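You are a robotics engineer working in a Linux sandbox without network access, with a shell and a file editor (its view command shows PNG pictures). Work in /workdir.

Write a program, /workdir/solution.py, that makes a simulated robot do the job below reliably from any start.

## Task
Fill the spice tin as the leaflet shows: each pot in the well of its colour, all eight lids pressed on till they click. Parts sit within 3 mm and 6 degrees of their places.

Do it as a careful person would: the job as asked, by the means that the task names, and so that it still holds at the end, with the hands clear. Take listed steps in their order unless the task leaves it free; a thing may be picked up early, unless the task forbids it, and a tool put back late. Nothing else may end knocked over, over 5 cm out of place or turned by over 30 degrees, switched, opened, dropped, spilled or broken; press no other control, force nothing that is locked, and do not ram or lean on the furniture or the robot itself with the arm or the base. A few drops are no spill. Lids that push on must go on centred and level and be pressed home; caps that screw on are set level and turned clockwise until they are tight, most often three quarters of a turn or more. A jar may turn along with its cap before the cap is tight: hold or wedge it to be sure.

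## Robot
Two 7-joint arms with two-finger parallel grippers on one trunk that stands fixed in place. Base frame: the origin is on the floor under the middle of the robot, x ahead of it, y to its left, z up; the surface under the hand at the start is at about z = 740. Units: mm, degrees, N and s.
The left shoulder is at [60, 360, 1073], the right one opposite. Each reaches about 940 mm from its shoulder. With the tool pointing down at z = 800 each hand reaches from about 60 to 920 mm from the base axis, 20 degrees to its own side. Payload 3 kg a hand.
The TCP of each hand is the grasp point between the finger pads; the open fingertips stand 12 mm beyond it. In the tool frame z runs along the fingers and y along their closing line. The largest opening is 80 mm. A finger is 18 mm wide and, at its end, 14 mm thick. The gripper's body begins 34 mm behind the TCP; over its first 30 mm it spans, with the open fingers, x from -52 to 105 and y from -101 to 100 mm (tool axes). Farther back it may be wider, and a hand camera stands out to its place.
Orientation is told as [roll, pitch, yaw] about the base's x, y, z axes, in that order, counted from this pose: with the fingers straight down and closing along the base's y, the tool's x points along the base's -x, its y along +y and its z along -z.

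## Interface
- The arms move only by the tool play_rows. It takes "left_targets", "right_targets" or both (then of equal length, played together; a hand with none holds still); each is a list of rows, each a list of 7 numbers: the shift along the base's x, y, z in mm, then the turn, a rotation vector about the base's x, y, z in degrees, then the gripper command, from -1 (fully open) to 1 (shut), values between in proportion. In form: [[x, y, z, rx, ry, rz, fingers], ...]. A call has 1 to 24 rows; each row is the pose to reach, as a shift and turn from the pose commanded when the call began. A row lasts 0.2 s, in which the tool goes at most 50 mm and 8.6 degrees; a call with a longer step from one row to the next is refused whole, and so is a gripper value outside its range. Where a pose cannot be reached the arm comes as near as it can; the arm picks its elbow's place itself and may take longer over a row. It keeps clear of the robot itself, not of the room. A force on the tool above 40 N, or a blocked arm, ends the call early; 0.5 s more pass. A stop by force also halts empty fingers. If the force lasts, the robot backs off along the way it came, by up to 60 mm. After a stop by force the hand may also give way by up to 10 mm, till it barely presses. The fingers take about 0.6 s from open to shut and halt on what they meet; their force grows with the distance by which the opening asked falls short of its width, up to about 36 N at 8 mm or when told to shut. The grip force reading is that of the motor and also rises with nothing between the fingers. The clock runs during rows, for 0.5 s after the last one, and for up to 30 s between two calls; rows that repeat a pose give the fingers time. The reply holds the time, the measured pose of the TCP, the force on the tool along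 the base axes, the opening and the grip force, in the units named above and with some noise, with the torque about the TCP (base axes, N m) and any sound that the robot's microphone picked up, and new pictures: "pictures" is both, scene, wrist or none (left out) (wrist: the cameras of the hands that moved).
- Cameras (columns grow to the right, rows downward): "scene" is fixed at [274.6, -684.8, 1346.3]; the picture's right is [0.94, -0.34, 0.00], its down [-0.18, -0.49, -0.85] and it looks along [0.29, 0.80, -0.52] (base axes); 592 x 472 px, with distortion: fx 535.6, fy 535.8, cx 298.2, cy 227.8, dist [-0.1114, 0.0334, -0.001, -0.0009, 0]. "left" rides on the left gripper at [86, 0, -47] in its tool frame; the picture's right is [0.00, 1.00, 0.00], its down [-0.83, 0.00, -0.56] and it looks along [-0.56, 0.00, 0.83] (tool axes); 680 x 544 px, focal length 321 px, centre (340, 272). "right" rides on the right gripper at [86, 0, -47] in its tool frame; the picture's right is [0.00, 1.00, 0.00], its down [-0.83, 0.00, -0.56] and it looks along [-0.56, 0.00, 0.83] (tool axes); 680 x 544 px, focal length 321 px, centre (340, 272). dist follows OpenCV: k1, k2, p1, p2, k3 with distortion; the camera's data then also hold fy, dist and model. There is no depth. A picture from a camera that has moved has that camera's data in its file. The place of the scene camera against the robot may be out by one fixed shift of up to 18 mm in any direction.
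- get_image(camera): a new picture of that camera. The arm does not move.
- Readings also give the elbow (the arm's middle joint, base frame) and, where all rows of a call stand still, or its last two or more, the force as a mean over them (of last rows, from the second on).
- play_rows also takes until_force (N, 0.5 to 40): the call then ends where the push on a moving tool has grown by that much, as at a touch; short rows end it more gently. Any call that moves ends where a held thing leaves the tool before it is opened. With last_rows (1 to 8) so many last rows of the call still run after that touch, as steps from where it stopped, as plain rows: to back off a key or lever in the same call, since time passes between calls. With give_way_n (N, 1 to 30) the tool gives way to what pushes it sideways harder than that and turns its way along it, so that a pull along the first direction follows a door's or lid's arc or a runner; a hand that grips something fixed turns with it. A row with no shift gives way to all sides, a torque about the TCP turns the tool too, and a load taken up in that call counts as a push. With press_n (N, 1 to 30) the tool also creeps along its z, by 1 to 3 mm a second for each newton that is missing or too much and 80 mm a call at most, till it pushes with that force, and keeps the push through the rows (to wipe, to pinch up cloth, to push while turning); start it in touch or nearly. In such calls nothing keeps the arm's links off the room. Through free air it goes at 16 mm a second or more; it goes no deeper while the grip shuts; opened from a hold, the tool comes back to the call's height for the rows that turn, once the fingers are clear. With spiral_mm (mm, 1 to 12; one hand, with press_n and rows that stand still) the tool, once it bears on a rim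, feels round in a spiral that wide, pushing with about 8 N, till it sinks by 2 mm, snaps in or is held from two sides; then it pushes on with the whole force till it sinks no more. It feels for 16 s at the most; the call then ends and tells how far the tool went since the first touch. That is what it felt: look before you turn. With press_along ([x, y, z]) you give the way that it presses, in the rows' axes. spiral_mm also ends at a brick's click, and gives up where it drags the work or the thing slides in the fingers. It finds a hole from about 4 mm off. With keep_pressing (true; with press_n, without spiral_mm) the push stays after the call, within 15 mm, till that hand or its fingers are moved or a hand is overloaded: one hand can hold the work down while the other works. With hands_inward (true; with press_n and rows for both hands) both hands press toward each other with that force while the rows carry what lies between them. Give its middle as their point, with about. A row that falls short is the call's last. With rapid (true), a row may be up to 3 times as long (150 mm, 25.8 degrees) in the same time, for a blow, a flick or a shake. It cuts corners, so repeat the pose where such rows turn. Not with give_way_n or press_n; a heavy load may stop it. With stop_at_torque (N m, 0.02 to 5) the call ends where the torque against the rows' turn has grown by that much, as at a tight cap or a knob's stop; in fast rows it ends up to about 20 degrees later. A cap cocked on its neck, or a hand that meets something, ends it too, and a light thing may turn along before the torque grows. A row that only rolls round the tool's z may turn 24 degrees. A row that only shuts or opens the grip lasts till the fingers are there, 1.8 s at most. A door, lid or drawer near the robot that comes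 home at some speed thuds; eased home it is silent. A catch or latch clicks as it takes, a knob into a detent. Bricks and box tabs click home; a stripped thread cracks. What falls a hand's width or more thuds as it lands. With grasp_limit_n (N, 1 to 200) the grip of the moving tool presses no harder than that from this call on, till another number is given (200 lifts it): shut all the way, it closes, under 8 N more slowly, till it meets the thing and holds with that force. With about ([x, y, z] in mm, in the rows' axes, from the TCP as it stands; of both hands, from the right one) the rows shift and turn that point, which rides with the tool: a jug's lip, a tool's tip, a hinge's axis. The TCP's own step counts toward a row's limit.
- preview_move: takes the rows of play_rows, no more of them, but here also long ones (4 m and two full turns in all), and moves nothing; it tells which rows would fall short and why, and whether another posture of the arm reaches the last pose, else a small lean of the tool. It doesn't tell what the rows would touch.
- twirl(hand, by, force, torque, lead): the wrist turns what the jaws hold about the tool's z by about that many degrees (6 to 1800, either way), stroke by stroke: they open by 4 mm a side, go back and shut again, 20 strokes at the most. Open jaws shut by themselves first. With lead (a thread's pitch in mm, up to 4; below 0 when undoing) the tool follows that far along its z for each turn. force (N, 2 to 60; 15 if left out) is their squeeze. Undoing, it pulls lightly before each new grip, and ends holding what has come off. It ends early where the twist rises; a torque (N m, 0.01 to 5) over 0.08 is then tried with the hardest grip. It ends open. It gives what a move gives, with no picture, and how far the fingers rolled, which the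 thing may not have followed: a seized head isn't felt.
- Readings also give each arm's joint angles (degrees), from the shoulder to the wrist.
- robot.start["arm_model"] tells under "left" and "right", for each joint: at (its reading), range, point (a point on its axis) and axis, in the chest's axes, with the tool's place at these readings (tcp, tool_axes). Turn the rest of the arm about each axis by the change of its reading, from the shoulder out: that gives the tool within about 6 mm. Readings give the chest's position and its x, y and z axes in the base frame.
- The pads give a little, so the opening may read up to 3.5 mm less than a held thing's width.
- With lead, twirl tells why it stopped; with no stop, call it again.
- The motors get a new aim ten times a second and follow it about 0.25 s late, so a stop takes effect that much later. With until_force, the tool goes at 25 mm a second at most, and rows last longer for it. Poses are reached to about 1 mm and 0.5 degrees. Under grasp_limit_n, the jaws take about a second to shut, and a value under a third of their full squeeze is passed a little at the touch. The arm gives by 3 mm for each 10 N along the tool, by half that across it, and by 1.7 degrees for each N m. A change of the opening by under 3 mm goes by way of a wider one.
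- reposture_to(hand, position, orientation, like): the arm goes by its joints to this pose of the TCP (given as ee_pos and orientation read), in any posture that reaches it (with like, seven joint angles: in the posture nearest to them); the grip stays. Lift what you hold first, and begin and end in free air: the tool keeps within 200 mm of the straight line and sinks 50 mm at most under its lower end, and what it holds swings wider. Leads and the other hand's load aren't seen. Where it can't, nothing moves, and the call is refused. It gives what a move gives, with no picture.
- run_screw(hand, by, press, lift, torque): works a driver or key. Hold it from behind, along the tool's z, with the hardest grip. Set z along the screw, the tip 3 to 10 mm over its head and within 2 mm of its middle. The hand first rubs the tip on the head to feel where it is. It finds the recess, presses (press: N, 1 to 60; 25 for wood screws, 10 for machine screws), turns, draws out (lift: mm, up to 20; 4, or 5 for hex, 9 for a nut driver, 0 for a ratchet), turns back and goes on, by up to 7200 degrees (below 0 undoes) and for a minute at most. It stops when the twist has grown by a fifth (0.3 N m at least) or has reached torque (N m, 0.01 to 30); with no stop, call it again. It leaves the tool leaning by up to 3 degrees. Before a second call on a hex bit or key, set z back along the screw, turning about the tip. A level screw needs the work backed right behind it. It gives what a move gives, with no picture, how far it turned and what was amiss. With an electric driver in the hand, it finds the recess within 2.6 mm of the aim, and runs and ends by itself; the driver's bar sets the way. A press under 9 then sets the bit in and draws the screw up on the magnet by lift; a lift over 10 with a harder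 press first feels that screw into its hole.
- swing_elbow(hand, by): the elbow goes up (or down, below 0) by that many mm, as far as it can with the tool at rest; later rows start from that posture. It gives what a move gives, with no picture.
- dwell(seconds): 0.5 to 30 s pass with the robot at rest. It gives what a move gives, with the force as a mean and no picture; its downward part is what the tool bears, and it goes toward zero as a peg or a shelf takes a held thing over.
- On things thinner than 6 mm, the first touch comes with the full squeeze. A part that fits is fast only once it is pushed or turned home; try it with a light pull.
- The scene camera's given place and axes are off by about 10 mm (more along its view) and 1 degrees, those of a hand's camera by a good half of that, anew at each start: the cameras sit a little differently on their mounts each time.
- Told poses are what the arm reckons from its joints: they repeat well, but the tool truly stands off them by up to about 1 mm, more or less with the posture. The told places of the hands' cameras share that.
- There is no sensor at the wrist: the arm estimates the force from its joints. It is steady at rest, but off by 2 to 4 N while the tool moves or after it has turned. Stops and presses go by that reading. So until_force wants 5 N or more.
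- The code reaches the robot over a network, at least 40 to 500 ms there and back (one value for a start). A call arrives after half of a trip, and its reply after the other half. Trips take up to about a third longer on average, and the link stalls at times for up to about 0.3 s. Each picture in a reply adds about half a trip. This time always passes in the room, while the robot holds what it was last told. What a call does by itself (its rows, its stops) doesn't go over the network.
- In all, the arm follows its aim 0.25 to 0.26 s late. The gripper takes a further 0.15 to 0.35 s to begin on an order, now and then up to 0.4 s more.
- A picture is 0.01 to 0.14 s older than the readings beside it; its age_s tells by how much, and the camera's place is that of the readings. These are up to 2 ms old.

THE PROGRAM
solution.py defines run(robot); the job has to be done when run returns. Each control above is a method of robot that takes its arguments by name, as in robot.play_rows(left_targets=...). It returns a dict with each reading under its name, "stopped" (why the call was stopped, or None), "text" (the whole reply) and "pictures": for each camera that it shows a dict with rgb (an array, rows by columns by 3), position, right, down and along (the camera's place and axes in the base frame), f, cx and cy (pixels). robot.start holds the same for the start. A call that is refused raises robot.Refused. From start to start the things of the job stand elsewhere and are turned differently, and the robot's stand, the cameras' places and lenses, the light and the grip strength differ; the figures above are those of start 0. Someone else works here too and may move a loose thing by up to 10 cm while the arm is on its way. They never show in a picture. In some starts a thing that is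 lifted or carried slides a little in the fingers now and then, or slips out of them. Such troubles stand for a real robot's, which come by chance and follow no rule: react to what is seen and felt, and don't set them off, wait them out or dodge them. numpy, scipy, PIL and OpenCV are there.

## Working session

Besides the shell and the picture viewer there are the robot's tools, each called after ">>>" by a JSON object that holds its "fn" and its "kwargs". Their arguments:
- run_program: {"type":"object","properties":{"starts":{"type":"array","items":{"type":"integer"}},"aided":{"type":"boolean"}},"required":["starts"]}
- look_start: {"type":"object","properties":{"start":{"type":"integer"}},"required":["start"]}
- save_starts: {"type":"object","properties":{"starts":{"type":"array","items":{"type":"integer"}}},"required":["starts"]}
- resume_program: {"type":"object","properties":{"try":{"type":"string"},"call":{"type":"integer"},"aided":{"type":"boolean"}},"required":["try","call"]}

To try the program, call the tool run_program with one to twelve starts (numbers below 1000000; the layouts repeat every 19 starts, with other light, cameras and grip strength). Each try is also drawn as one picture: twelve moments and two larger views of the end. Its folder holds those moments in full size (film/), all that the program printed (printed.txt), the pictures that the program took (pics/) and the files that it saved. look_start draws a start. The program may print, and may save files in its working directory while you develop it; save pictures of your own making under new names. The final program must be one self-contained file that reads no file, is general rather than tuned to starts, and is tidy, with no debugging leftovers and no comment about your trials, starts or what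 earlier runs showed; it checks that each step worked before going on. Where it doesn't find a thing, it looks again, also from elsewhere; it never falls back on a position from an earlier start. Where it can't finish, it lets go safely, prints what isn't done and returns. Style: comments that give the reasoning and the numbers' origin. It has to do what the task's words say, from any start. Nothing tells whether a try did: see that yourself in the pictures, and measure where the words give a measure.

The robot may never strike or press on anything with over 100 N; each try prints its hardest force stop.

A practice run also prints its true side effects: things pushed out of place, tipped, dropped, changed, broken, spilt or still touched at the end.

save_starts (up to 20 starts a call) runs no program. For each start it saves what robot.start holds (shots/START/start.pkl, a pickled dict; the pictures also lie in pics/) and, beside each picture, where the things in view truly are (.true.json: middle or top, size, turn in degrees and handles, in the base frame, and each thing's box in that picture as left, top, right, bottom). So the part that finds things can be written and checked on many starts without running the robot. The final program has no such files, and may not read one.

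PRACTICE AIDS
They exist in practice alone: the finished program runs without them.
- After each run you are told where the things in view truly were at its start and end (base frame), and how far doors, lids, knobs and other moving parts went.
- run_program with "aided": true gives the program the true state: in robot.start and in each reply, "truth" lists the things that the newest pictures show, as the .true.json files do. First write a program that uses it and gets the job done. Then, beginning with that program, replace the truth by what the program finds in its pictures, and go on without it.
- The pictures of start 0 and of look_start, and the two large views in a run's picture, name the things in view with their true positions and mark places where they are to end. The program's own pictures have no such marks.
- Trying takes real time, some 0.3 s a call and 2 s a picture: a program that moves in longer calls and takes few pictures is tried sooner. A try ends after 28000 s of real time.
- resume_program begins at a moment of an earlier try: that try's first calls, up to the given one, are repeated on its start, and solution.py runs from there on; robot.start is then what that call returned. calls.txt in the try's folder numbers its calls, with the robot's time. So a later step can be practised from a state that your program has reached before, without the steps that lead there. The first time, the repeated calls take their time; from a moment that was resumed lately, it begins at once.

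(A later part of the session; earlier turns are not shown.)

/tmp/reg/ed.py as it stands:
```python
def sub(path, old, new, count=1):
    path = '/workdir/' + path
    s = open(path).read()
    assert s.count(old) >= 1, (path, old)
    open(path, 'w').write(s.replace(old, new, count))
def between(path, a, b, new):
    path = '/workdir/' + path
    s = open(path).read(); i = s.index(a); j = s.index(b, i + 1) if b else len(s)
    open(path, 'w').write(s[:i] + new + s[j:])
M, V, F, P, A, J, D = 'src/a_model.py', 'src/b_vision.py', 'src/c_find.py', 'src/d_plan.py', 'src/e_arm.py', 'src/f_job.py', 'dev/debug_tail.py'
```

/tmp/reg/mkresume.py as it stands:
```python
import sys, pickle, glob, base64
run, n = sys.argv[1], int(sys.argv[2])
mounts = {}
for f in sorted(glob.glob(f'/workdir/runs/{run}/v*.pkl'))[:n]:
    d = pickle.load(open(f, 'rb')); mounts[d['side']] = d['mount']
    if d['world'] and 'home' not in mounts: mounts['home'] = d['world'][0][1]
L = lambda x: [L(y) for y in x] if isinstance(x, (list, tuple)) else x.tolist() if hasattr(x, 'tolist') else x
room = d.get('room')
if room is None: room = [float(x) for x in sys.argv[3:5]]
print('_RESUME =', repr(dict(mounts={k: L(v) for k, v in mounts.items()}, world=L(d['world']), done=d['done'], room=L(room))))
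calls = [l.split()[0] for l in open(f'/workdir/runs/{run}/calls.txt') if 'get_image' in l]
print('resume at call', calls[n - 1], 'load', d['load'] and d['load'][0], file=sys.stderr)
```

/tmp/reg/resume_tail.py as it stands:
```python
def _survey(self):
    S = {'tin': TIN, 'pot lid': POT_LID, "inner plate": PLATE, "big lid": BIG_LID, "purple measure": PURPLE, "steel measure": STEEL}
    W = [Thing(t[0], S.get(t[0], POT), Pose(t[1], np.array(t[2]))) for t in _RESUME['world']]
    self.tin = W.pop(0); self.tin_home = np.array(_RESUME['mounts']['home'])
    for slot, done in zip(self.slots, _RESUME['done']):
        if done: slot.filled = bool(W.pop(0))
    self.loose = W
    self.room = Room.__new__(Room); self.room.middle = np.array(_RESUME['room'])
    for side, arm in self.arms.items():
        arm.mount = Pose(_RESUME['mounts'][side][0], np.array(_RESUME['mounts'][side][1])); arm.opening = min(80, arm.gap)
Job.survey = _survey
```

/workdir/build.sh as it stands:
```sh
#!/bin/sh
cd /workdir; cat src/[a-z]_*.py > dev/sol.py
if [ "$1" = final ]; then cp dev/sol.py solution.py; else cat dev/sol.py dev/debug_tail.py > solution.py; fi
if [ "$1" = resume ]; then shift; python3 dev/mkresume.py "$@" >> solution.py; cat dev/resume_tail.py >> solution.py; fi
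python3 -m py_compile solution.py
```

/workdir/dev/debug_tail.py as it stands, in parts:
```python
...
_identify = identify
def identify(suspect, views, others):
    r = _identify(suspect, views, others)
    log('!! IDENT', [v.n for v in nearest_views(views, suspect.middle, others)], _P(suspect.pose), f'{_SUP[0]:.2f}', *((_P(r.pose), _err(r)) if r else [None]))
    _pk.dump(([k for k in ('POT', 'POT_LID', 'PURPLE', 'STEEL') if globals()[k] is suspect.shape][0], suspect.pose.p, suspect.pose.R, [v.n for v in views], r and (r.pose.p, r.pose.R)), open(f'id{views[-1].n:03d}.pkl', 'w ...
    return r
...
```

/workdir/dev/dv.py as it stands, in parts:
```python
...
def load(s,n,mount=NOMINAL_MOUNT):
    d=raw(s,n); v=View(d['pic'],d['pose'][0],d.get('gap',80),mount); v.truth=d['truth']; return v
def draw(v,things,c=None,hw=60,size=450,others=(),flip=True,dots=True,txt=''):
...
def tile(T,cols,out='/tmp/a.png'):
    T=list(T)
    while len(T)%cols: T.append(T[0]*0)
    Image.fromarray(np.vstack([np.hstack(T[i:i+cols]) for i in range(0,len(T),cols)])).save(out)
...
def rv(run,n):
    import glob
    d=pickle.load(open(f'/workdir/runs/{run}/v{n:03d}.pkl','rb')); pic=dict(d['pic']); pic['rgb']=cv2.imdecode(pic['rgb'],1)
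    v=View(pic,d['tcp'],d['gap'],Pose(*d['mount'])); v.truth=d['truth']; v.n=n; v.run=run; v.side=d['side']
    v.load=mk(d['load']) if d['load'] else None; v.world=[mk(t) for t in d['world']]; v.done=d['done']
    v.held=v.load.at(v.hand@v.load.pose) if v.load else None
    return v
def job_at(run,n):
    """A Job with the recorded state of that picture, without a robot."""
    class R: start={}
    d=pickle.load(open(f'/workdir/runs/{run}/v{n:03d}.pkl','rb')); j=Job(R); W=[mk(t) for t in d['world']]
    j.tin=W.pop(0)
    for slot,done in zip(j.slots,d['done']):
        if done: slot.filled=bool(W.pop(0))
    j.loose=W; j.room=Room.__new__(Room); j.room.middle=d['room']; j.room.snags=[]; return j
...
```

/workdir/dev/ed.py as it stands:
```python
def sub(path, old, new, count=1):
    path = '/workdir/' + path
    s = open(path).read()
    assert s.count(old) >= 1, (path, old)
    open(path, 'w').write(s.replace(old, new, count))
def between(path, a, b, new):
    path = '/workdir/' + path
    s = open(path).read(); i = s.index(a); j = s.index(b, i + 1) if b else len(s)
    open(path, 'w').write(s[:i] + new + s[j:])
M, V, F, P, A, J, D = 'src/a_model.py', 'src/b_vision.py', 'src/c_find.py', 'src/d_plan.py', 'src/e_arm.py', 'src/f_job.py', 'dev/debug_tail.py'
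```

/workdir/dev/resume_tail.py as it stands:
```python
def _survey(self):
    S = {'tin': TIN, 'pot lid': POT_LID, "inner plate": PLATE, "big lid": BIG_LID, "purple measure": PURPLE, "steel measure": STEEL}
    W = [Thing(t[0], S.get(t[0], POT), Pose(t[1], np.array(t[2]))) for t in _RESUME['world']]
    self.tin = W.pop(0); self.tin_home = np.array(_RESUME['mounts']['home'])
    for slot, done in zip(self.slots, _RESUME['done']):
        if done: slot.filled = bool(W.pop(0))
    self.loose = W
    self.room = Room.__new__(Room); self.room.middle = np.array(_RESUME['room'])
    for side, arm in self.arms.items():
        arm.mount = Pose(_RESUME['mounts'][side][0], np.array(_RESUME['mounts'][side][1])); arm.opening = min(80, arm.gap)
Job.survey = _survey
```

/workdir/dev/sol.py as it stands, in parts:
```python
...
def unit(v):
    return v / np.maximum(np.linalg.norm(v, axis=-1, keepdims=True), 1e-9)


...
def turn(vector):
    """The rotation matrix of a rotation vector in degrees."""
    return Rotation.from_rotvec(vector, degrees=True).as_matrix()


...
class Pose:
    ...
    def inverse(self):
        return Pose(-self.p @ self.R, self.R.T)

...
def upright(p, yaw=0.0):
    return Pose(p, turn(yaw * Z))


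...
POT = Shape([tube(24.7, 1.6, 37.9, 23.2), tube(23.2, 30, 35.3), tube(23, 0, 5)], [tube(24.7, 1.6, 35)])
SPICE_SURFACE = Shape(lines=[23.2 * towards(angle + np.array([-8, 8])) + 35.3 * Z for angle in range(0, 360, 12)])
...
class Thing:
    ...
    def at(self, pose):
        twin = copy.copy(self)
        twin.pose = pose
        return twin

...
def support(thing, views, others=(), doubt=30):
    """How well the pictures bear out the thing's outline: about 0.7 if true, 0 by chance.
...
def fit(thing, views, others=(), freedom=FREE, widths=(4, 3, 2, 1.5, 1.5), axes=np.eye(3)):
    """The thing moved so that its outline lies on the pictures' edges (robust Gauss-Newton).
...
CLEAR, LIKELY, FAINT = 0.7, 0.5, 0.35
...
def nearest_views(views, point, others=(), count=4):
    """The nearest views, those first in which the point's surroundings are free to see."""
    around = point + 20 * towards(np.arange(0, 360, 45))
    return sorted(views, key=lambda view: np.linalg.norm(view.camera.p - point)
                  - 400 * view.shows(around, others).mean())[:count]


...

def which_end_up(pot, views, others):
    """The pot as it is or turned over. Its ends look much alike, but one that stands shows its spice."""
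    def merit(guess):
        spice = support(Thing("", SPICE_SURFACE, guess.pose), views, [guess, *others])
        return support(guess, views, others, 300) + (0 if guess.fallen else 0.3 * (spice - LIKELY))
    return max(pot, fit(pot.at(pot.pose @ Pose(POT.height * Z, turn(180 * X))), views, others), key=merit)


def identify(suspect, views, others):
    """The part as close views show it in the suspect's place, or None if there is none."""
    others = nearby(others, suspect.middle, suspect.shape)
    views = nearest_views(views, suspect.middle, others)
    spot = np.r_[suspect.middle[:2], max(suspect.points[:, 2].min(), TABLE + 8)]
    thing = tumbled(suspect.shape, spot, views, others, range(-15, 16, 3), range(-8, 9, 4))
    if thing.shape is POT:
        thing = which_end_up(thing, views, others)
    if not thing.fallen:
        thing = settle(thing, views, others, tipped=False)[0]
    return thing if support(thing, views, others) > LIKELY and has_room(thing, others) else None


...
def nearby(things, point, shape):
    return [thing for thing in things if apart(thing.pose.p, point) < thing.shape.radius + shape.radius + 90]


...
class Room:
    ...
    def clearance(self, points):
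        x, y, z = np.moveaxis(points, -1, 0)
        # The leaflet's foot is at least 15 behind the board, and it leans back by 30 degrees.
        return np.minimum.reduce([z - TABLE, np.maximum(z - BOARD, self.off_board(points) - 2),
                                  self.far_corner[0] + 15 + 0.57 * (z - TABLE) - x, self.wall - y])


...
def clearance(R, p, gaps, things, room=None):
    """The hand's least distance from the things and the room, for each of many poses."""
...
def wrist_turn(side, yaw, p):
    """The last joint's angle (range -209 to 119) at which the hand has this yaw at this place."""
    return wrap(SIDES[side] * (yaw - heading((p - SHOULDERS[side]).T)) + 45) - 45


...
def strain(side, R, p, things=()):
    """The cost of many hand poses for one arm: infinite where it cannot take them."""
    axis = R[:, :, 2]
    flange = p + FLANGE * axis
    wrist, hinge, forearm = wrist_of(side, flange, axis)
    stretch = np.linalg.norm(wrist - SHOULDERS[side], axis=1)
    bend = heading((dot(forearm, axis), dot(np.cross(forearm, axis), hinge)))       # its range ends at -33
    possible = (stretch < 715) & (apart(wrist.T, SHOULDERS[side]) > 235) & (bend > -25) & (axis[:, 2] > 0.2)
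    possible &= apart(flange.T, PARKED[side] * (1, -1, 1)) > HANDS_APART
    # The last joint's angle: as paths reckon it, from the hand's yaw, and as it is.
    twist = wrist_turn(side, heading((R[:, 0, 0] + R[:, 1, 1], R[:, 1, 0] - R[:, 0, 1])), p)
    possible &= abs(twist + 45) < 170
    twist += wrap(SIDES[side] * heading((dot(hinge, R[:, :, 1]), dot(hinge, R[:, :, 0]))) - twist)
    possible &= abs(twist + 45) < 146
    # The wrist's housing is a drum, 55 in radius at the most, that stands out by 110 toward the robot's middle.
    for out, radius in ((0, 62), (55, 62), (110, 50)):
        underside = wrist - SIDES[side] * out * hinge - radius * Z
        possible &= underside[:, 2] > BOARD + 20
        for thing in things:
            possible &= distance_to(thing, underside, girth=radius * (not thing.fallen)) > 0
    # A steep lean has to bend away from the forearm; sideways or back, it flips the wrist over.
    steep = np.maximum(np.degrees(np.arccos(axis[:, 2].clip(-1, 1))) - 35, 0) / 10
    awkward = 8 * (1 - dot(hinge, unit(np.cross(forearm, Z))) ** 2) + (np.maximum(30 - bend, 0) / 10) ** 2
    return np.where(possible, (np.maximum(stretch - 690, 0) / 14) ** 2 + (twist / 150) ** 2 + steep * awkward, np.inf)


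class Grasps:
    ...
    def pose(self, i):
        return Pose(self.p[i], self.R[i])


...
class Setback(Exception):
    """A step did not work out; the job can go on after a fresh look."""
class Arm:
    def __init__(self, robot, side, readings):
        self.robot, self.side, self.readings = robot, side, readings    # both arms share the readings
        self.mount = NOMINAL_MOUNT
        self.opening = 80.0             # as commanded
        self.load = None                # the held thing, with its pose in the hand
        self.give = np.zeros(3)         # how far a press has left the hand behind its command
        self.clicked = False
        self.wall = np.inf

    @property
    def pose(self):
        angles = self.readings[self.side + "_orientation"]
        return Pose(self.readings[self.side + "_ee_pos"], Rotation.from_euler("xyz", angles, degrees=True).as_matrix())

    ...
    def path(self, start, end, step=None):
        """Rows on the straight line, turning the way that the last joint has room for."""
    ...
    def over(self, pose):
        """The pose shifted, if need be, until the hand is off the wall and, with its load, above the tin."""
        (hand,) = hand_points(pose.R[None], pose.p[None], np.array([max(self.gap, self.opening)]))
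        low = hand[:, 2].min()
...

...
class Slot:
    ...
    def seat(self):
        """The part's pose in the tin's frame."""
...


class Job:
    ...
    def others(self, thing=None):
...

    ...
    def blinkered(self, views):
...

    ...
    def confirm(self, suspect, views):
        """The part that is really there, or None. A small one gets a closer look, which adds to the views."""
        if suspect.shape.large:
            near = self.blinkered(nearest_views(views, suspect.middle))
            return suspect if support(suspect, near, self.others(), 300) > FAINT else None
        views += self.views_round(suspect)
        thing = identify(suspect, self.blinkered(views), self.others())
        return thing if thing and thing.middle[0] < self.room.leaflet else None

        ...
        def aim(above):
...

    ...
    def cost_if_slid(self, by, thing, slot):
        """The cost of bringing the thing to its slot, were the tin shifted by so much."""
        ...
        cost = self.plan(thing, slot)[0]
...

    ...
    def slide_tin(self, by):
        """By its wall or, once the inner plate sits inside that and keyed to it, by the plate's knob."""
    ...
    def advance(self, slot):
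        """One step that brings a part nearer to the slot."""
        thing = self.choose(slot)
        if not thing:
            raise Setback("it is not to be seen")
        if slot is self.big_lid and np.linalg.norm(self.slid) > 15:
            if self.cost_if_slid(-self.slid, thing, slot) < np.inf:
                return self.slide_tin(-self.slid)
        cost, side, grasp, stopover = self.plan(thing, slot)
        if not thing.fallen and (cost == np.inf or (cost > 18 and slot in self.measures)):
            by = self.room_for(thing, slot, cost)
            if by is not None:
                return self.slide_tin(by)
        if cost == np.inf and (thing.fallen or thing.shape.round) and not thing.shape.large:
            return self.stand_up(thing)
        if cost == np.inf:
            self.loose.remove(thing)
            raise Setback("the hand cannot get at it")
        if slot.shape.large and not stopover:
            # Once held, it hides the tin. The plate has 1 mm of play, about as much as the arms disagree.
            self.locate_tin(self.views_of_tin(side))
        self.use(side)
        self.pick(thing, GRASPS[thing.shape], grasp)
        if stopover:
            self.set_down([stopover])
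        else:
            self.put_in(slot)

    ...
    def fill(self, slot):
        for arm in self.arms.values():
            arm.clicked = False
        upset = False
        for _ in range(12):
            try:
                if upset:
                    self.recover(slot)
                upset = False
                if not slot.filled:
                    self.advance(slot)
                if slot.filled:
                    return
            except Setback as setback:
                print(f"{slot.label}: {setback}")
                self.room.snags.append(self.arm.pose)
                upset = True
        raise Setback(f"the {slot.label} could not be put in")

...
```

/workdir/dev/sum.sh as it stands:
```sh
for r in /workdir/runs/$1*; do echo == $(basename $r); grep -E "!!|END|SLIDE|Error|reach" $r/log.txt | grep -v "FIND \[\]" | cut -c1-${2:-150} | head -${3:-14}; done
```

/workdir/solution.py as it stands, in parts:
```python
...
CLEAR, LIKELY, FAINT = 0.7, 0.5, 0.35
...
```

>>> {"fn": "run_program", "kwargs": {"starts": [13,18,11,2,8,14], "aided": true}}

```text
start 13: the program ran to its end; ended at 1043 s after 553 calls; force stops 0; side effects: none; picture: runs/033_start13/film.png
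truly, at the start (base frame, mm): round spice tin middle [785.0, 80.0, 790.0], turned -90.0 degrees; salt pot middle [530.0, 406.0, 759.0], turned -5.0 degrees; chilli pot middle [658.0, -231.0, 771.0], turned -154.0 degrees; turmeric pot middle [617.0, 236.0, 771.0], turned -90.0 degrees; mustard pot middle [889.0, 306.0, 771.0], turned 103.0 degrees; curry leaf pot middle [532.0, -132.0, 759.0], turned 26.0 degrees; dal pot middle [522.0, 268.0, 759.0], turned 134.0 degrees; cumin pot middle [731.0, -79.0, 771.0], turned 60.0 degrees; small steel measure middle [784.0, 275.0, 757.0], turned 25.0 degrees; purple measure middle [834.0, -79.0, 759.0], turned 170.0 degrees; notched inner plate middle [706.0, 487.0, 762.0], turned 31.0 degrees; pot lid middle [527.0, 476.0, 752.0], turned -180.0 degrees; pot lid middle [530.0, 112.0, 752.0], turned -104.0 degrees; pot lid middle [633.0, 143.0, 764.0], turned -48.0 degrees; pot lid middle [594.0, -51.0, 764.0], turned 169.0 degrees; pot lid middle [535.0, -365.0, 752.0], turned -46.0 degrees
truly, at the end (base frame, mm): round spice tin middle [830.0, 77.0, 790.0], turned -91.0 degrees; big round lid middle [830.0, 77.0, 842.0], turned -65.0 degrees
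The tin is filled and shut.

start 18: the program ran to its end; ended at 1113 s after 543 calls; force stops 0; side effects: none; picture: runs/033_start18/film.png
truly, at the start (base frame, mm): round spice tin middle [790.0, 78.0, 790.0], turned -90.0 degrees; salt pot middle [643.0, 467.0, 771.0], turned -126.0 degrees; chilli pot middle [590.0, -133.0, 771.0], turned -4.0 degrees; turmeric pot middle [543.0, 331.0, 759.0], turned 103.0 degrees; mustard pot middle [618.0, 216.0, 771.0], turned -174.0 degrees; curry leaf pot middle [527.0, -341.0, 759.0], turned -34.0 degrees; dal pot middle [524.0, 446.0, 759.0], turned 137.0 degrees; cumin pot middle [525.0, -232.0, 759.0], turned 167.0 degrees; small steel measure middle [838.0, 229.0, 757.0], turned 0.0 degrees; purple measure middle [823.0, -82.0, 759.0], turned -166.0 degrees; notched inner plate middle [858.0, 447.0, 762.0], turned 14.0 degrees; pot lid middle [630.0, 138.0, 764.0], turned 74.0 degrees; pot lid middle [552.0, -20.0, 752.0], turned -75.0 degrees; pot lid middle [665.0, -72.0, 764.0], turned 99.0 degrees; pot lid middle [634.0, 43.0, 764.0], turned 163.0 degrees; pot lid middle [530.0, 121.0, 752.0], turned 95.0 degrees
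truly, at the end (base frame, mm): round spice tin middle [733.0, 122.0, 790.0], turned -92.0 degrees; small steel measure middle [690.0, 122.0, 822.0], turned -91.0 degrees; purple measure middle [774.0, 123.0, 824.0], turned -92.0 degrees; notched inner plate middle [732.0, 122.0, 824.0], turned -91.0 degrees; big round lid middle [733.0, 122.0, 842.0], turned -65.0 degrees
The tin is filled and shut.

start 11: the program ran to its end; ended at 1385 s after 644 calls; force stops 0; side effects: none; picture: runs/033_start11/film.png
truly, at the start (base frame, mm): round spice tin middle [785.0, 130.0, 790.0], turned -90.0 degrees; salt pot middle [564.0, 595.0, 759.0], turned -15.0 degrees; chilli pot middle [621.0, -55.0, 771.0], turned 166.0 degrees; turmeric pot middle [656.0, 316.0, 771.0], turned 84.0 degrees; mustard pot middle [736.0, 305.0, 771.0], turned 96.0 degrees; curry leaf pot middle [662.0, -244.0, 771.0], turned -12.0 degrees; dal pot middle [540.0, 251.0, 759.0], turned -112.0 degrees; cumin pot middle [542.0, -159.0, 759.0], turned -169.0 degrees; small steel measure middle [541.0, 466.0, 752.0], turned 161.0 degrees; purple measure middle [829.0, -22.0, 759.0], turned 0.0 degrees; notched inner plate middle [747.0, 475.0, 762.0], turned -164.0 degrees; pot lid middle [556.0, 373.0, 758.0], turned 34.0 degrees; pot lid middle [538.0, -2.0, 752.0], turned 22.0 degrees; pot lid middle [605.0, 99.0, 764.0], turned 1.0 degrees; pot lid middle [643.0, -139.0, 764.0], turned -78.0 degrees; pot lid middle [523.0, 86.0, 752.0], turned 143.0 degrees
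truly, at the end (base frame, mm): round spice tin middle [830.0, 131.0, 790.0], turned -90.0 degrees; big round lid middle [830.0, 131.0, 842.0], turned -62.0 degrees
chilli pot: it slipped out of the fingers
steel measure: it cannot be put in as it is held
steel measure: it cannot be put in as it is held
The tin is filled and shut.

start 2: the program ran to its end; ended at 220 s after 130 calls; force stops 0; side effects: none; picture: runs/033_start2/film.png
truly, at the start (base frame, mm): round spice tin middle [685.0, 30.0, 790.0], turned -90.0 degrees; salt pot middle [510.0, 498.0, 759.0], turned 17.0 degrees; chilli pot middle [424.0, -49.0, 759.0], turned 155.0 degrees; turmeric pot middle [541.0, 322.0, 771.0], turned -43.0 degrees; mustard pot middle [439.0, 141.0, 759.0], turned -12.0 degrees; curry leaf pot middle [607.0, -200.0, 771.0], turned -91.0 degrees; dal pot middle [600.0, 499.0, 759.0], turned 162.0 degrees; cumin pot middle [433.0, -384.0, 759.0], turned 76.0 degrees; small steel measure middle [732.0, 182.0, 757.0], turned 0.0 degrees; purple measure middle [729.0, -122.0, 759.0], turned 0.0 degrees; notched inner plate middle [717.0, 342.0, 762.0], turned -90.0 degrees; pot lid middle [440.0, 60.0, 752.0], turned -115.0 degrees; pot lid middle [433.0, 303.0, 752.0], turned -29.0 degrees; pot lid middle [528.0, 59.0, 764.0], turned -136.0 degrees; pot lid middle [433.0, -180.0, 752.0], turned 139.0 degrees; pot lid middle [517.0, -126.0, 764.0], turned -90.0 degrees
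truly, at the end (base frame, mm): round spice tin middle [685.0, 30.0, 790.0], turned -90.0 degrees; salt pot middle [684.0, 30.0, 775.0], turned -23.0 degrees; chilli pot middle [424.0, -49.0, 759.0], turned 155.0 degrees; turmeric pot middle [541.0, 322.0, 771.0], turned -43.0 degrees; mustard pot middle [439.0, 141.0, 759.0], turned -12.0 degrees; curry leaf pot middle [607.0, -200.0, 771.0], turned -91.0 degrees; dal pot middle [600.0, 499.0, 759.0], turned 162.0 degrees; cumin pot middle [433.0, -384.0, 759.0], turned 76.0 degrees; small steel measure middle [732.0, 182.0, 757.0], turned 0.0 degrees; purple measure middle [729.0, -122.0, 759.0], turned 0.0 degrees; notched inner plate middle [717.0, 342.0, 762.0], turned -90.0 degrees; pot lid middle [440.0, 60.0, 752.0], turned -115.0 degrees; pot lid middle [433.0, 303.0, 752.0], turned -29.0 degrees; pot lid middle [528.0, 59.0, 764.0], turned -136.0 degrees; pot lid middle [433.0, -180.0, 752.0], turned 139.0 degrees; pot lid middle [517.0, -126.0, 764.0], turned -90.0 degrees
Not done: chilli pot, turmeric pot, mustard pot, curry leaf pot, dal pot, cumin pot, salt pot's lid, chilli pot's lid, turmeric pot's lid, mustard pot's lid, curry leaf pot's lid, dal pot's lid, cumin pot's lid, inner plate, purple measure, steel measure, big lid

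start 8: the program ran to its end; ended at 337 s after 159 calls; force stops 0; side effects: none; picture: runs/033_start8/film.png
truly, at the start (base frame, mm): round spice tin middle [722.0, -27.0, 790.0], turned -1.0 degrees; salt pot middle [482.0, 219.0, 759.0], turned 80.0 degrees; chilli pot middle [468.0, -223.0, 759.0], turned -129.0 degrees; turmeric pot middle [604.0, 167.0, 771.0], turned 2.0 degrees; mustard pot middle [572.0, 465.0, 759.0], turned -92.0 degrees; curry leaf pot middle [599.0, -190.0, 771.0], turned -61.0 degrees; dal pot middle [709.0, 147.0, 771.0], turned -98.0 degrees; cumin pot middle [587.0, -505.0, 759.0], turned -12.0 degrees; small steel measure middle [799.0, 194.0, 757.0], turned -48.0 degrees; purple measure middle [758.0, -179.0, 759.0], turned -168.0 degrees; notched inner plate middle [744.0, 408.0, 762.0], turned 150.0 degrees; pot lid middle [478.0, 311.0, 752.0], turned 168.0 degrees; pot lid middle [475.0, -30.0, 752.0], turned -2.0 degrees; pot lid middle [559.0, 48.0, 764.0], turned -172.0 degrees; pot lid middle [562.0, -35.0, 764.0], turned 121.0 degrees; pot lid middle [481.0, -129.0, 752.0], turned 146.0 degrees
truly, at the end (base frame, mm): round spice tin middle [722.0, -27.0, 790.0], turned -1.0 degrees; salt pot middle [723.0, -27.0, 775.0], turned 37.0 degrees; chilli pot middle [468.0, -223.0, 759.0], turned -129.0 degrees; turmeric pot middle [604.0, 167.0, 771.0], turned 2.0 degrees; curry leaf pot middle [599.0, -190.0, 771.0], turned -61.0 degrees; dal pot middle [709.0, 147.0, 771.0], turned -98.0 degrees; cumin pot middle [587.0, -505.0, 759.0], turned -12.0 degrees; small steel measure middle [799.0, 194.0, 757.0], turned -48.0 degrees; purple measure middle [758.0, -179.0, 759.0], turned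 -168.0 degrees; notched inner plate middle [744.0, 408.0, 762.0], turned 150.0 degrees; pot lid middle [478.0, 311.0, 752.0], turned 168.0 degrees; pot lid middle [475.0, -30.0, 752.0], turned -2.0 degrees; pot lid middle [559.0, 48.0, 764.0], turned -172.0 degrees; pot lid middle [562.0, -35.0, 764.0], turned 121.0 degrees; pot lid middle [481.0, -129.0, 752.0], turned 146.0 degrees; pot lid middle [541.0, -419.0, 764.0], turned -171.0 degrees
salt pot: it is not where it was
Not done: chilli pot, turmeric pot, mustard pot, curry leaf pot, dal pot, cumin pot, salt pot's lid, chilli pot's lid, turmeric pot's lid, mustard pot's lid, curry leaf pot's lid, dal pot's lid, cumin pot's lid, inner plate, purple measure, steel measure, big lid

start 14: the program ran to its end; ended at 249 s after 133 calls; force stops 0; side effects: none; picture: runs/033_start14/film.png
truly, at the start (base frame, mm): round spice tin middle [685.0, 180.0, 790.0], turned -90.0 degrees; salt pot middle [539.0, 651.0, 759.0], turned 38.0 degrees; chilli pot middle [537.0, 32.0, 771.0], turned -149.0 degrees; turmeric pot middle [438.0, 493.0, 759.0], turned -137.0 degrees; mustard pot middle [612.0, 331.0, 771.0], turned -71.0 degrees; curry leaf pot middle [544.0, -295.0, 759.0], turned 25.0 degrees; dal pot middle [426.0, 378.0, 759.0], turned -96.0 degrees; cumin pot middle [422.0, 111.0, 759.0], turned -3.0 degrees; small steel measure middle [741.0, 352.0, 757.0], turned -3.0 degrees; purple measure middle [694.0, 31.0, 759.0], turned 14.0 degrees; notched inner plate middle [714.0, 533.0, 762.0], turned -3.0 degrees; pot lid middle [424.0, 582.0, 752.0], turned -45.0 degrees; pot lid middle [459.0, 268.0, 758.0], turned -72.0 degrees; pot lid middle [508.0, 151.0, 764.0], turned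 114.0 degrees; pot lid middle [505.0, 359.0, 764.0], turned -41.0 degrees; pot lid middle [419.0, 15.0, 752.0], turned -70.0 degrees
truly, at the end (base frame, mm): round spice tin middle [685.0, 180.0, 790.0], turned -90.0 degrees; salt pot middle [685.0, 181.0, 775.0], turned -11.0 degrees; chilli pot middle [537.0, 32.0, 771.0], turned -149.0 degrees; turmeric pot middle [438.0, 493.0, 759.0], turned -137.0 degrees; mustard pot middle [612.0, 331.0, 771.0], turned -71.0 degrees; curry leaf pot middle [544.0, -295.0, 759.0], turned 25.0 degrees; dal pot middle [426.0, 378.0, 759.0], turned -96.0 degrees; cumin pot middle [422.0, 111.0, 759.0], turned -3.0 degrees; small steel measure middle [741.0, 352.0, 757.0], turned -3.0 degrees; purple measure middle [694.0, 31.0, 759.0], turned 14.0 degrees; notched inner plate middle [714.0, 533.0, 762.0], turned -3.0 degrees; pot lid middle [424.0, 582.0, 752.0], turned -45.0 degrees; pot lid middle [459.0, 268.0, 758.0], turned -72.0 degrees; pot lid middle [508.0, 151.0, 764.0], turned 114.0 degrees; pot lid middle [505.0, 359.0, 764.0], turned -41.0 degrees; pot lid middle [419.0, 15.0, 752.0], turned -70.0 degrees
Not done: chilli pot, turmeric pot, mustard pot, curry leaf pot, dal pot, cumin pot, salt pot's lid, chilli pot's lid, turmeric pot's lid, mustard pot's lid, curry leaf pot's lid, dal pot's lid, cumin pot's lid, inner plate, purple measure, steel measure, big lid
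```

```bash
cd /workdir && ./build.sh final && sh dev/sum.sh 033 140 12; grep -n "PLAN\|SLIDE" runs/033_start18/log.txt | tail -7 | cut -c1-170; echo; grep -n -A22 "PLAN steel" runs/033_start11/log.txt | grep -v "recheck\|play" | head -40 | cut -c1-190
```

```text
== 033_start11
[110] SLIDE [44.  0.  0.]
[170] !! SETUP tin at [829. 129. 752.] y-90.1 t0.0
[396] !! SETBACK in play it slipped out of the fingers
[396] !! RECOVER chilli pot [658.  -30.7 890.5] y-45.4 t18.6 0.0 ['stopped in row 8 (left hand): the held thing left the tool; the commanded
[406] !! FIND ['chilli pot'] (array([658. , -30.7, 890.5]),)
[478] !! IDENT [63, 62, 64, 60] [620.4 -52.4 752. ] y-0.0 t0.0 0.82 [620.5 -53.1 752. ] y0.0 t0.0 err [-0.5 -1.1  0. ] tilt 0.0/0
[963] SLIDE [-31.8  31.8   0. ]
[1133] !! RECOVER steel measure [541.4 465.8 763.3] y-18.7 t3.6 10.1 []
[1179] !! RECOVER steel measure [520.3 160.8 756.8] y-89.2 t5.0 10.1 []
[1252] SLIDE [ 30.6 -30.1  -0. ]
[1385] END [] cpu 227 pics 163
== 033_start13
[66] SLIDE [44.  0.  0.]
[125] !! SETUP tin at [829.2  78.1 751.9] y-90.9 t0.0
[191] SLIDE [-40.8  19.    0. ]
[705] SLIDE [-22.5  39.    0. ]
[916] SLIDE [ 63.6 -57.7  -0. ]
[1043] END [] cpu 183 pics 142
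== 033_start14
[141] !! SETUP pot at [720. 737. 740.] 42 6.835428312357215
[152] !! FIND ['salt pot'] (array([720., 657., 740.]),)
[168] !! IDENT [34, 33, 32, 31] [720.1 736.4 740. ] y-0.0 t0.0 0.71 [720.1 736.2 740. ] y0.0 t0.0 err [ 0.1 -0.8  0. ] tilt 0.0/0
[249] END ['chilli pot', 'turmeric pot', 'mustard pot', 'curry leaf pot', 'dal pot', 'cumin pot', "salt pot's lid", "chilli pot's lid", "tur
== 033_start18
[117] SLIDE [44.  0.  0.]
[177] !! SETUP tin at [834.2  75.6 751.9] y-91.0 t0.6
[212] SLIDE [-40.8  19.    0. ]
[824] SLIDE [-63.4  29.6   0. ]
[1113] END [] cpu 205 pics 140
== 033_start2
[121] !! SETUP pot at [420. 588. 740.] 42 6.812241851903167
[132] !! FIND ['salt pot'] (array([420., 508., 740.]),)
[147] !! IDENT [35, 33, 34, 32] [419.9 587.4 740. ] y0.0 t0.0 0.72 [419.6 587.7 740. ] y-165.9 t0.0 err [0.6 0.7 0. ] tilt 0.0/0
[220] END ['chilli pot', 'turmeric pot', 'mustard pot', 'curry leaf pot', 'dal pot', 'cumin pot', "salt pot's lid", "chilli pot's lid", "tur
== 033_start8
[146] !! SETUP pot at [420. 537. 740.] 42 6.801603080204763
[159] !! FIND ['salt pot'] (array([420., 457., 740.]),)
[187] !! IDENT [32, 31, 30, 29] [419.3 535.1 740. ] y-0.0 t0.0 0.74 [419.4 536.2 779.2] y-110.6 t178.5 err [-0.7 -0.3  1.2] tilt 178.5/0
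[187] !! STAND UP salt [419.4 536.2 779.2] y-110.6 t178.5
[201] !! SETBACK in recheck it is not where it was
[201] !! RECOVER salt pot [419.3 535.5 791.8] y83.2 t25.0 68.0 []
[216] !! FIND ['salt pot'] (array([419.3, 535.5, 791.8]),)
[242] !! IDENT [42, 41, 39, 40] [419.3 534.9 740. ] y0.0 t0.0 0.66 [419.4 534.8 740. ] y145.4 t0.0 err [-0.6 -1.2  0. ] tilt 0.0/0
[337] END ['chilli pot', 'turmeric pot', 'mustard pot', 'curry leaf pot', 'dal pot', 'cumin pot', "salt pot's lid", "chilli pot's lid", "tur
193:[824] SLIDE [-63.4  29.6   0. ]
196:[878] PLAN purple measure [855.1 -72.6 752. ] y-165.5 t0.0 cost 7.6 right lean 0.0 w 10.7 via [540. -75. 740.] y-135.0 t0.0
204:[922] PLAN purple measure [540. -75. 740.] y-135.0 t0.0 cost 3.6 left lean 0.0 w 10.7 
215:[968] PLAN steel measure [800.3 229.3 752. ] y-0.3 t0.0 cost 12.0 left lean 10.0 w 28.2 via [540.   0. 740.] y-90.0 t0.0
222:[1008] PLAN steel measure [540.   0. 740.] y-90.0 t0.0 cost 5.0 left lean 0.0 w 10.7 
233:[1046] PLAN big lid [ 823.2 -233.4  752. ] y-0.0 t0.0 cost inf left lean -20.0 w 30.0 
234:[1046] PLAN big lid [ 823.2 -233.4  752. ] y-0.0 t0.0 cost 3.9 right lean -10.0 w 30.0 

221:[1115] PLAN steel measure [576.2 452.7 751. ] y161.0 t7.6 cost 4.6 left lean 5.0 w 10.7 
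225-[1133]   picked [ 36.7  -1.2 -13.8] [-4.7 -0.2] 10.1 [  0  27  -8 138  17  11 -43]
226-[1133] !! RECOVER steel measure [541.4 465.8 763.3] y-18.7 t3.6 10.1 []
227-[1139]   load 137 0.72 0.71 0.71 [ 36.7  -0.1 -13.3] axis [-4.7 -0.1] gap 10.1 err [-0.3 -0.3  0.5] tilt 0.3/1 dyaw -0.1
228-[1149]   lowered [520. 125. 740.] y90.0 t0.0 hand left [520.3 160.4 757.2] y-89.9 t4.6 [ 25  29  -2 133  -9  19 -56] [266.0, 265.0, 1308.2]
229-[1161]   tin [138, 139] True 0.73 [799.1 159.1 751.6] y-90.2 t0.0 err [-0.9  0.1 -0.4] tilt 0.0/0 dyaw -0.2
230-[1161] !! FIND [] (array([541.4, 465.8, 763.3]),)
231:[1161] PLAN steel measure [520. 125. 740.] y90.0 t0.0 cost 5.8 left lean 5.0 w 10.7 
235-[1179]   picked [ 36.8   0.1 -13.6] [-5.  -0.1] 10.1 [ 26  29  -3 132  -8  20 -56]
236-[1179] !! RECOVER steel measure [520.3 160.8 756.8] y-89.2 t5.0 10.1 []
237-[1182]   load 142 0.71 0.70 0.70 [ 36.7   0.1 -13. ] axis [-5. -0.] gap 10.1 err [ 0.2 -0.4  0.1] tilt 0.0/0 dyaw 0.4
238-[1192]   lowered [520. 125. 740.] y90.0 t0.0 hand left [519.7 160.7 756.4] y-89.7 t5.0 [ 27  29  -3 133  -8  19 -57] [263.9, 260.0, 1308.1]
239-[1205]   tin [143, 144] True 0.72 [799.4 158.8 751.5] y-90.2 t0.0 err [-0.6 -0.2 -0.5] tilt 0.0/0 dyaw -0.2
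240-[1205] !! FIND [] (array([520.3, 160.8, 756.8]),)
241:[1205] PLAN steel measure [520. 125. 740.] y90.0 t0.0 cost 5.9 left lean 5.0 w 10.7 
245-[1222]   picked [-35.4  -0.5 -19.5] [-4.8  0.1] 10.1 [ 44  30 -16 133  41  19  81]
246-[1231]   load 147 0.59 0.59 0.59 [-35.4   0.  -19.8] axis [-4.8  0.1] gap 10.1 err [ 0.1 -1.  -0.5] tilt 0.2/0 dyaw 0.1
247-[1231]   tin [147] True 0.67 [799.5 158.8 751.8] y-89.8 t0.0 err [-0.5 -0.2 -0.2] tilt 0.0/0 dyaw 0.2
248-[1234]   load 148 0.58 0.58 0.58 [-35.4   0.  -19.8] axis [-4.8 -0. ] gap 10.1 err [ 0.6 -1.  -0.3] tilt 0.3/0 dyaw -0.3
249-[1234]   tin [148] True 0.60 [799.8 158.7 752.1] y-89.6 t0.0 err [-0.2 -0.3  0.1] tilt 0.0/0 dyaw 0.4
250-[1252]   tin [149, 150] True 0.69 [799.3 158.6 751. ] y-90.1 t0.0 err [-0.7 -0.4 -1. ] tilt 0.0/0 dyaw -0.1
251-[1252]   sits steel measure [149, 150] [ 0.  -0.4  0. ] tilt 0.0 [0.75, 0.74] err [-0.7 -0.9 -0. ] tilt 0.0/0 dyaw -0.0
252-[1252] PLAN big lid [ 817.4 -181.3  752. ] y0.0 t0.0 cost 7.3 right lean 0.0 w 30.0 via [ 700. -150.  752.] y0.0 t0.0
253-[1252] SLIDE [ 30.6 -30.1  -0. ]
254-[1260]   tin [151] True 0.62 [799.5 158.5 751.9] y-90.1 t0.0 err [-0.5 -0.5 -0.1] tilt 0.0/0 dyaw -0.1
255-[1280]   tin [152, 153] True 0.70 [828.9 130.1 751.2] y-90.5 t0.0 err [ 0.9 -0.9 -0.8] tilt 0.0/0 dyaw -0.5
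256-[1280] PLAN big lid [ 817.4 -181.3  752. ] y0.0 t0.0 cost 7.3 right lean 0.0 w 30.0 via [ 700. -150.  752.] y0.0 t0.0
260-[1306]   picked [  0.7   0.1 -43.4] [-0.1 -0.3] 28.9 [11 64  3 57 -4 58  2]
261-[1309]   load 156 0.57 0.59 0.59 [  0.7   0.3 -43.6] axis [-0.1 -0.4] gap 28.9 err -
262-[1319]   lowered [ 700. -150.  752.] y8.0 t0.0 hand right [ 699.3 -150.1  795.4] y19.5 t0.5 [13 43  5 97 -6 39  2] [328.1, -289.0, 1244.9]
263-[1322] PLAN big lid [ 700. -150.  752.] y0.0 t0.0 cost 3.3 left lean -10.0 w 30.0 
```

```bash
cd /workdir && cat dev/tflip2.py | cut -c1-220; cat > /tmp/t.py <<'E'
import sys; sys.path.insert(0,'/workdir/dev')
from dv import *
j=job_at('033_start11',142); v=rv('033_start11',142); h=j.tin.pose@j.measures[1].seat@v.load.pose.inverse()
print(h.p,h.yaw,h.tilt,clearance(h.R[None],h.p[None],np.array([15.]),j.others(),j.room))
for d in (-3,-1,-.3,0,.3,1,3): print(d,strain('left',(turn(d*Z)@h.R)[None],h.p[None],j.others()),strain('left',h.R[None],h.p[None]+d*X,j.others()),wrist_turn('left',h.yaw+d,h.p))
j=job_at('033_start8',32); V=[rv('033_start8',n) for n in (32,31,30,29)]; others=nearby(j.others(),np.array([419,535,760]),POT); V=j.blinkered(V)
up=fit(Thing('',POT,upright((419.6,535.5,740))),V,others); dn=fit(up.at(up.pose@Pose(POT.height*Z,turn(180*X))),V,others)
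for g in (up,dn): print(g.pose.p,g.pose.tilt,support(g,V,others,300),support(Thing('',SPICE_SURFACE,g.pose),V,[g,*others]))
tile([draw(v,[up],up.middle,45,300,dots=False) for v in V],4)
E
python3 /tmp/t.py
```

```text
import sys,glob; sys.path.insert(0,'/workdir/dev')
from dv import *
from multiprocessing import Pool
def one(f):
    kind,p,R,ns,res=pickle.load(open(f,'rb')); run=f.split('/')[-2]
    if kind!='POT' or not res: return
    j=job_at(run,ns[-1]); old=Thing('',POT,Pose(*res)); V=j.blinkered([rv(run,n) for n in ns[-8:]])
    T=[t for v in V for t in v.truth or [] if t['name'].endswith('pot') and np.linalg.norm(old.middle-t['centre'])<8]
    if not T or 50<T[0]['tilt']<130: return
    r=identify(Thing('',POT,Pose(p,R)),V,j.others())
    return run,ns[-1],T[0]['tilt'],r and round(r.pose.tilt)
if __name__=='__main__':
    cv2.setNumThreads(1)
    with Pool(4) as P: L=[x for x in P.map(one,sorted(glob.glob('/workdir/runs/0[23]*/id*.pkl'))) if x]
    print(len(L),'cases; wrong:',[x for x in L if x[3] is None or abs(x[2]-x[3])>5]); print([x[2:] for x in L if x[2]>100])
[757.33 159.81 833.98] 90.04807816249274 5.000997360763637 [4.02]
-3 [0.43] [inf] 103.06549449716397
-1 [0.44] [inf] 105.06549449716397
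-0.3 [0.45] [inf] 105.76549449716396
0 [inf] [inf] 106.06549449716397
0.3 [inf] [inf] 106.36549449716392
1 [inf] [inf] 107.06549449716397
3 [inf] [inf] 109.06549449716397
[419.29 535.6  739.49] 0.595462416029754 0.48244251507275193 0.5683497606509083
[419.22 534.14 779.5 ] 177.03104906280376 0.4750812002662473 0.0
```

View /tmp/a.png

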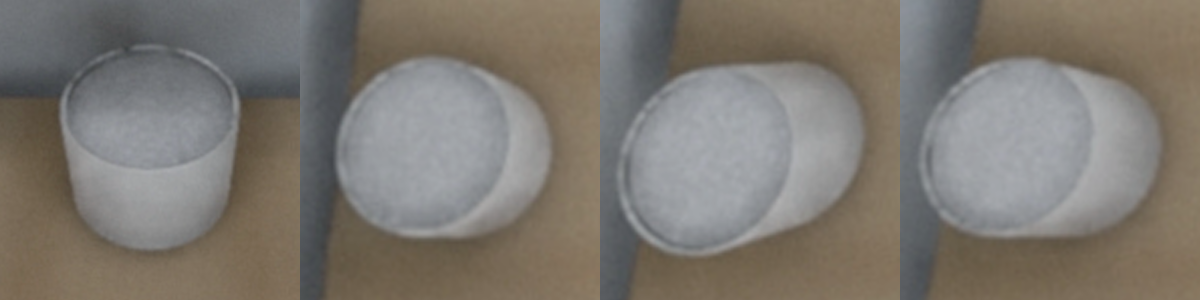

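```bash
cd /workdir && python3 - <<'E'
import sys; sys.path.insert(0,'dev')
from ed import *
sub(F,'''def which_end_up(pot, views, others):
    """The pot as it is or turned over. Its ends look much alike, but one that stands shows its spice."""
    def merit(guess):
        spice = support(Thing("", SPICE_SURFACE, guess.pose), views, [guess, *others])
        return support(guess, views, others, 300) + (0 if guess.fallen else 0.3 * (spice - LIKELY))
''','''def which_end_up(pot, views, others, dropped):
    """The pot as it is or turned over.

    Its ends look much alike, but one that stands shows its spice, and only a drop puts it on its head.
    """
    def merit(guess):
        spice = support(Thing("", SPICE_SURFACE, guess.pose), views, [guess, *others])
        standing = 0.3 * (spice - LIKELY) if dropped else 1
        return support(guess, views, others, 300) + (0 if guess.fallen else standing)
''')
sub(F,'def identify(suspect, views, others):','def identify(suspect, views, others, dropped):')
sub(F,'which_end_up(thing, views, others)','which_end_up(thing, views, others, dropped)')
sub(J,'''        thing = identify(suspect, self.blinkered(views), self.others())
''','''        dropped = any(arm.dropped for arm in self.arms.values())
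        thing = identify(suspect, self.blinkered(views), self.others(), dropped)
''')
sub(J,'''            arm.clicked = False
''','''            arm.clicked = arm.dropped = False
''')
sub(A,'''        self.clicked = False
        self.wall = np.inf
''','''        self.wall = np.inf              # the y beyond which the hand must not go
        self.clicked = self.dropped = False     # what has happened with the present part
''')
sub(A,'''            self.load = None
            raise Setback("it slipped''','''            self.load, self.dropped = None, True
            raise Setback("it slipped''')
sub(P,'''    possible &= abs(twist + 45) < 146
''','''    possible &= abs(twist + 45) < 150
''')
sub(P,'''    return np.where(possible, (np.maximum(stretch - 690, 0) / 14) ** 2 + (twist / 150) ** 2 + steep * awkward, np.inf)
''','''    # Close to a limit, there is no room left to correct the aim.
    marginal = (np.maximum(stretch - 690, 0) / 14) ** 2 + (np.maximum(abs(twist + 45) - 142, 0) / 2) ** 2
    return np.where(possible, marginal + (twist / 150) ** 2 + steep * awkward, np.inf)
''')
sub(J,'''        if slot is self.big_lid and np.linalg.norm(self.slid) > 15:
            if self.cost_if_slid(-self.slid, thing, slot) < np.inf:
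                return self.slide_tin(-self.slid)
''','''        if slot is self.big_lid:        # the tin goes back to its place first, as far as the lid can follow
            for by in np.outer(np.arange(np.linalg.norm(self.slid), 25, -20), -unit(self.slid)):
                if self.cost_if_slid(by, thing, slot) < np.inf:
                    return self.slide_tin(by)
''')
s=open(D).read()
s=s.replace('def identify(suspect, views, others):','def identify(suspect, views, others, dropped):').replace('_identify(suspect, views, others)','_identify(suspect, views, others, dropped)')
open(D,'w').write(s)
E
./build.sh final; grep -n "_identify" dev/debug_tail.py | cut -c1-120; cat > dev/tflip3.py <<'E'
import sys,glob; sys.path.insert(0,'/workdir/dev')
from dv import *
from multiprocessing import Pool
def one(f):
    kind,p,R,ns,res=pickle.load(open(f,'rb')); run=f.split('/')[-2]
    if kind!='POT' or not res: return
    j=job_at(run,ns[-1]); old=Thing('',POT,Pose(*res)); V=j.blinkered([rv(run,n) for n in ns[-8:]])
    T=[t for v in V for t in v.truth or [] if t['name'].endswith('pot') and np.linalg.norm(old.middle-t['centre'])<8]
    if not T or 50<T[0]['tilt']<130: return
    o=nearby(j.others(),old.middle,POT); V=nearest_views(V,old.middle,o)
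    G=sorted([fit(old,V,o),fit(old.at(old.pose@Pose(POT.height*Z,turn(180*X))),V,o)],key=lambda g:g.fallen)
    d=support(G[0],V,o,300)-support(G[1],V,o,300); sp=support(Thing('',SPICE_SURFACE,G[0].pose),V,[G[0],*o])
    return round(float(d+.3*(sp-LIKELY)),3),T[0]['tilt'],T[0]['name'][:4]
if __name__=='__main__':
    cv2.setNumThreads(1)
    with Pool(2) as P: L=sorted(x for x in P.map(one,sorted(glob.glob('/workdir/runs/0[23]*/id*.pkl'))) if x)
    print('upright',[x for x in L if x[1]<90][:10]); print('on head',[x for x in L if x[1]>90])
E
export OMP_NUM_THREADS=1 OPENBLAS_NUM_THREADS=1; timeout 550 python3 dev/tflip3.py
```

```text
67:_identify = identify
69:    r = _identify(suspect, views, others, dropped)
upright [(-0.035, 0, 'salt'), (0.013, 0, 'salt'), (0.016, 0, 'salt'), (0.032, 0, 'salt'), (0.035, 0, 'salt'), (0.041, 0, 'must'), (0.041, 0, 'salt'), (0.049, 0, 'salt'), (0.085, 0, 'salt'), (0.093, 0, 'chil')]
on head [(-0.237, 180, 'salt'), (-0.207, 180, 'cumi'), (-0.164, 180, 'turm'), (-0.162, 180, 'curr'), (-0.115, 180, 'chil'), (-0.112, 180, 'turm'), (-0.101, 180, 'chil'), (-0.071, 180, 'dal '), (-0.06, 149, 'turm')]
```

```bash
cd /workdir && python3 - <<'E'
import sys; sys.path.insert(0,'dev')
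from ed import *
sub(F,'0.3 * (spice - LIKELY) if dropped','0.3 * (spice - FAINT) if dropped')
E
./build.sh final; cp solution.py dev/final_v3.py; awk 'length>120' solution.py | wc -l; python3 -m pyflakes solution.py 2>&1 | head; diff dev/final_v2.py solution.py | grep -c '^[<>]'; grep -n "open(\|pickle\|truth" solution.py; ls runs | sed 's/.*start//' | sort -n | uniq | tail -12 | tr '\n' ' '
```

```text
0
python3.13: No module named pyflakes
124
186 187 188 189 190 191 192 193 194 195 196 201 
```

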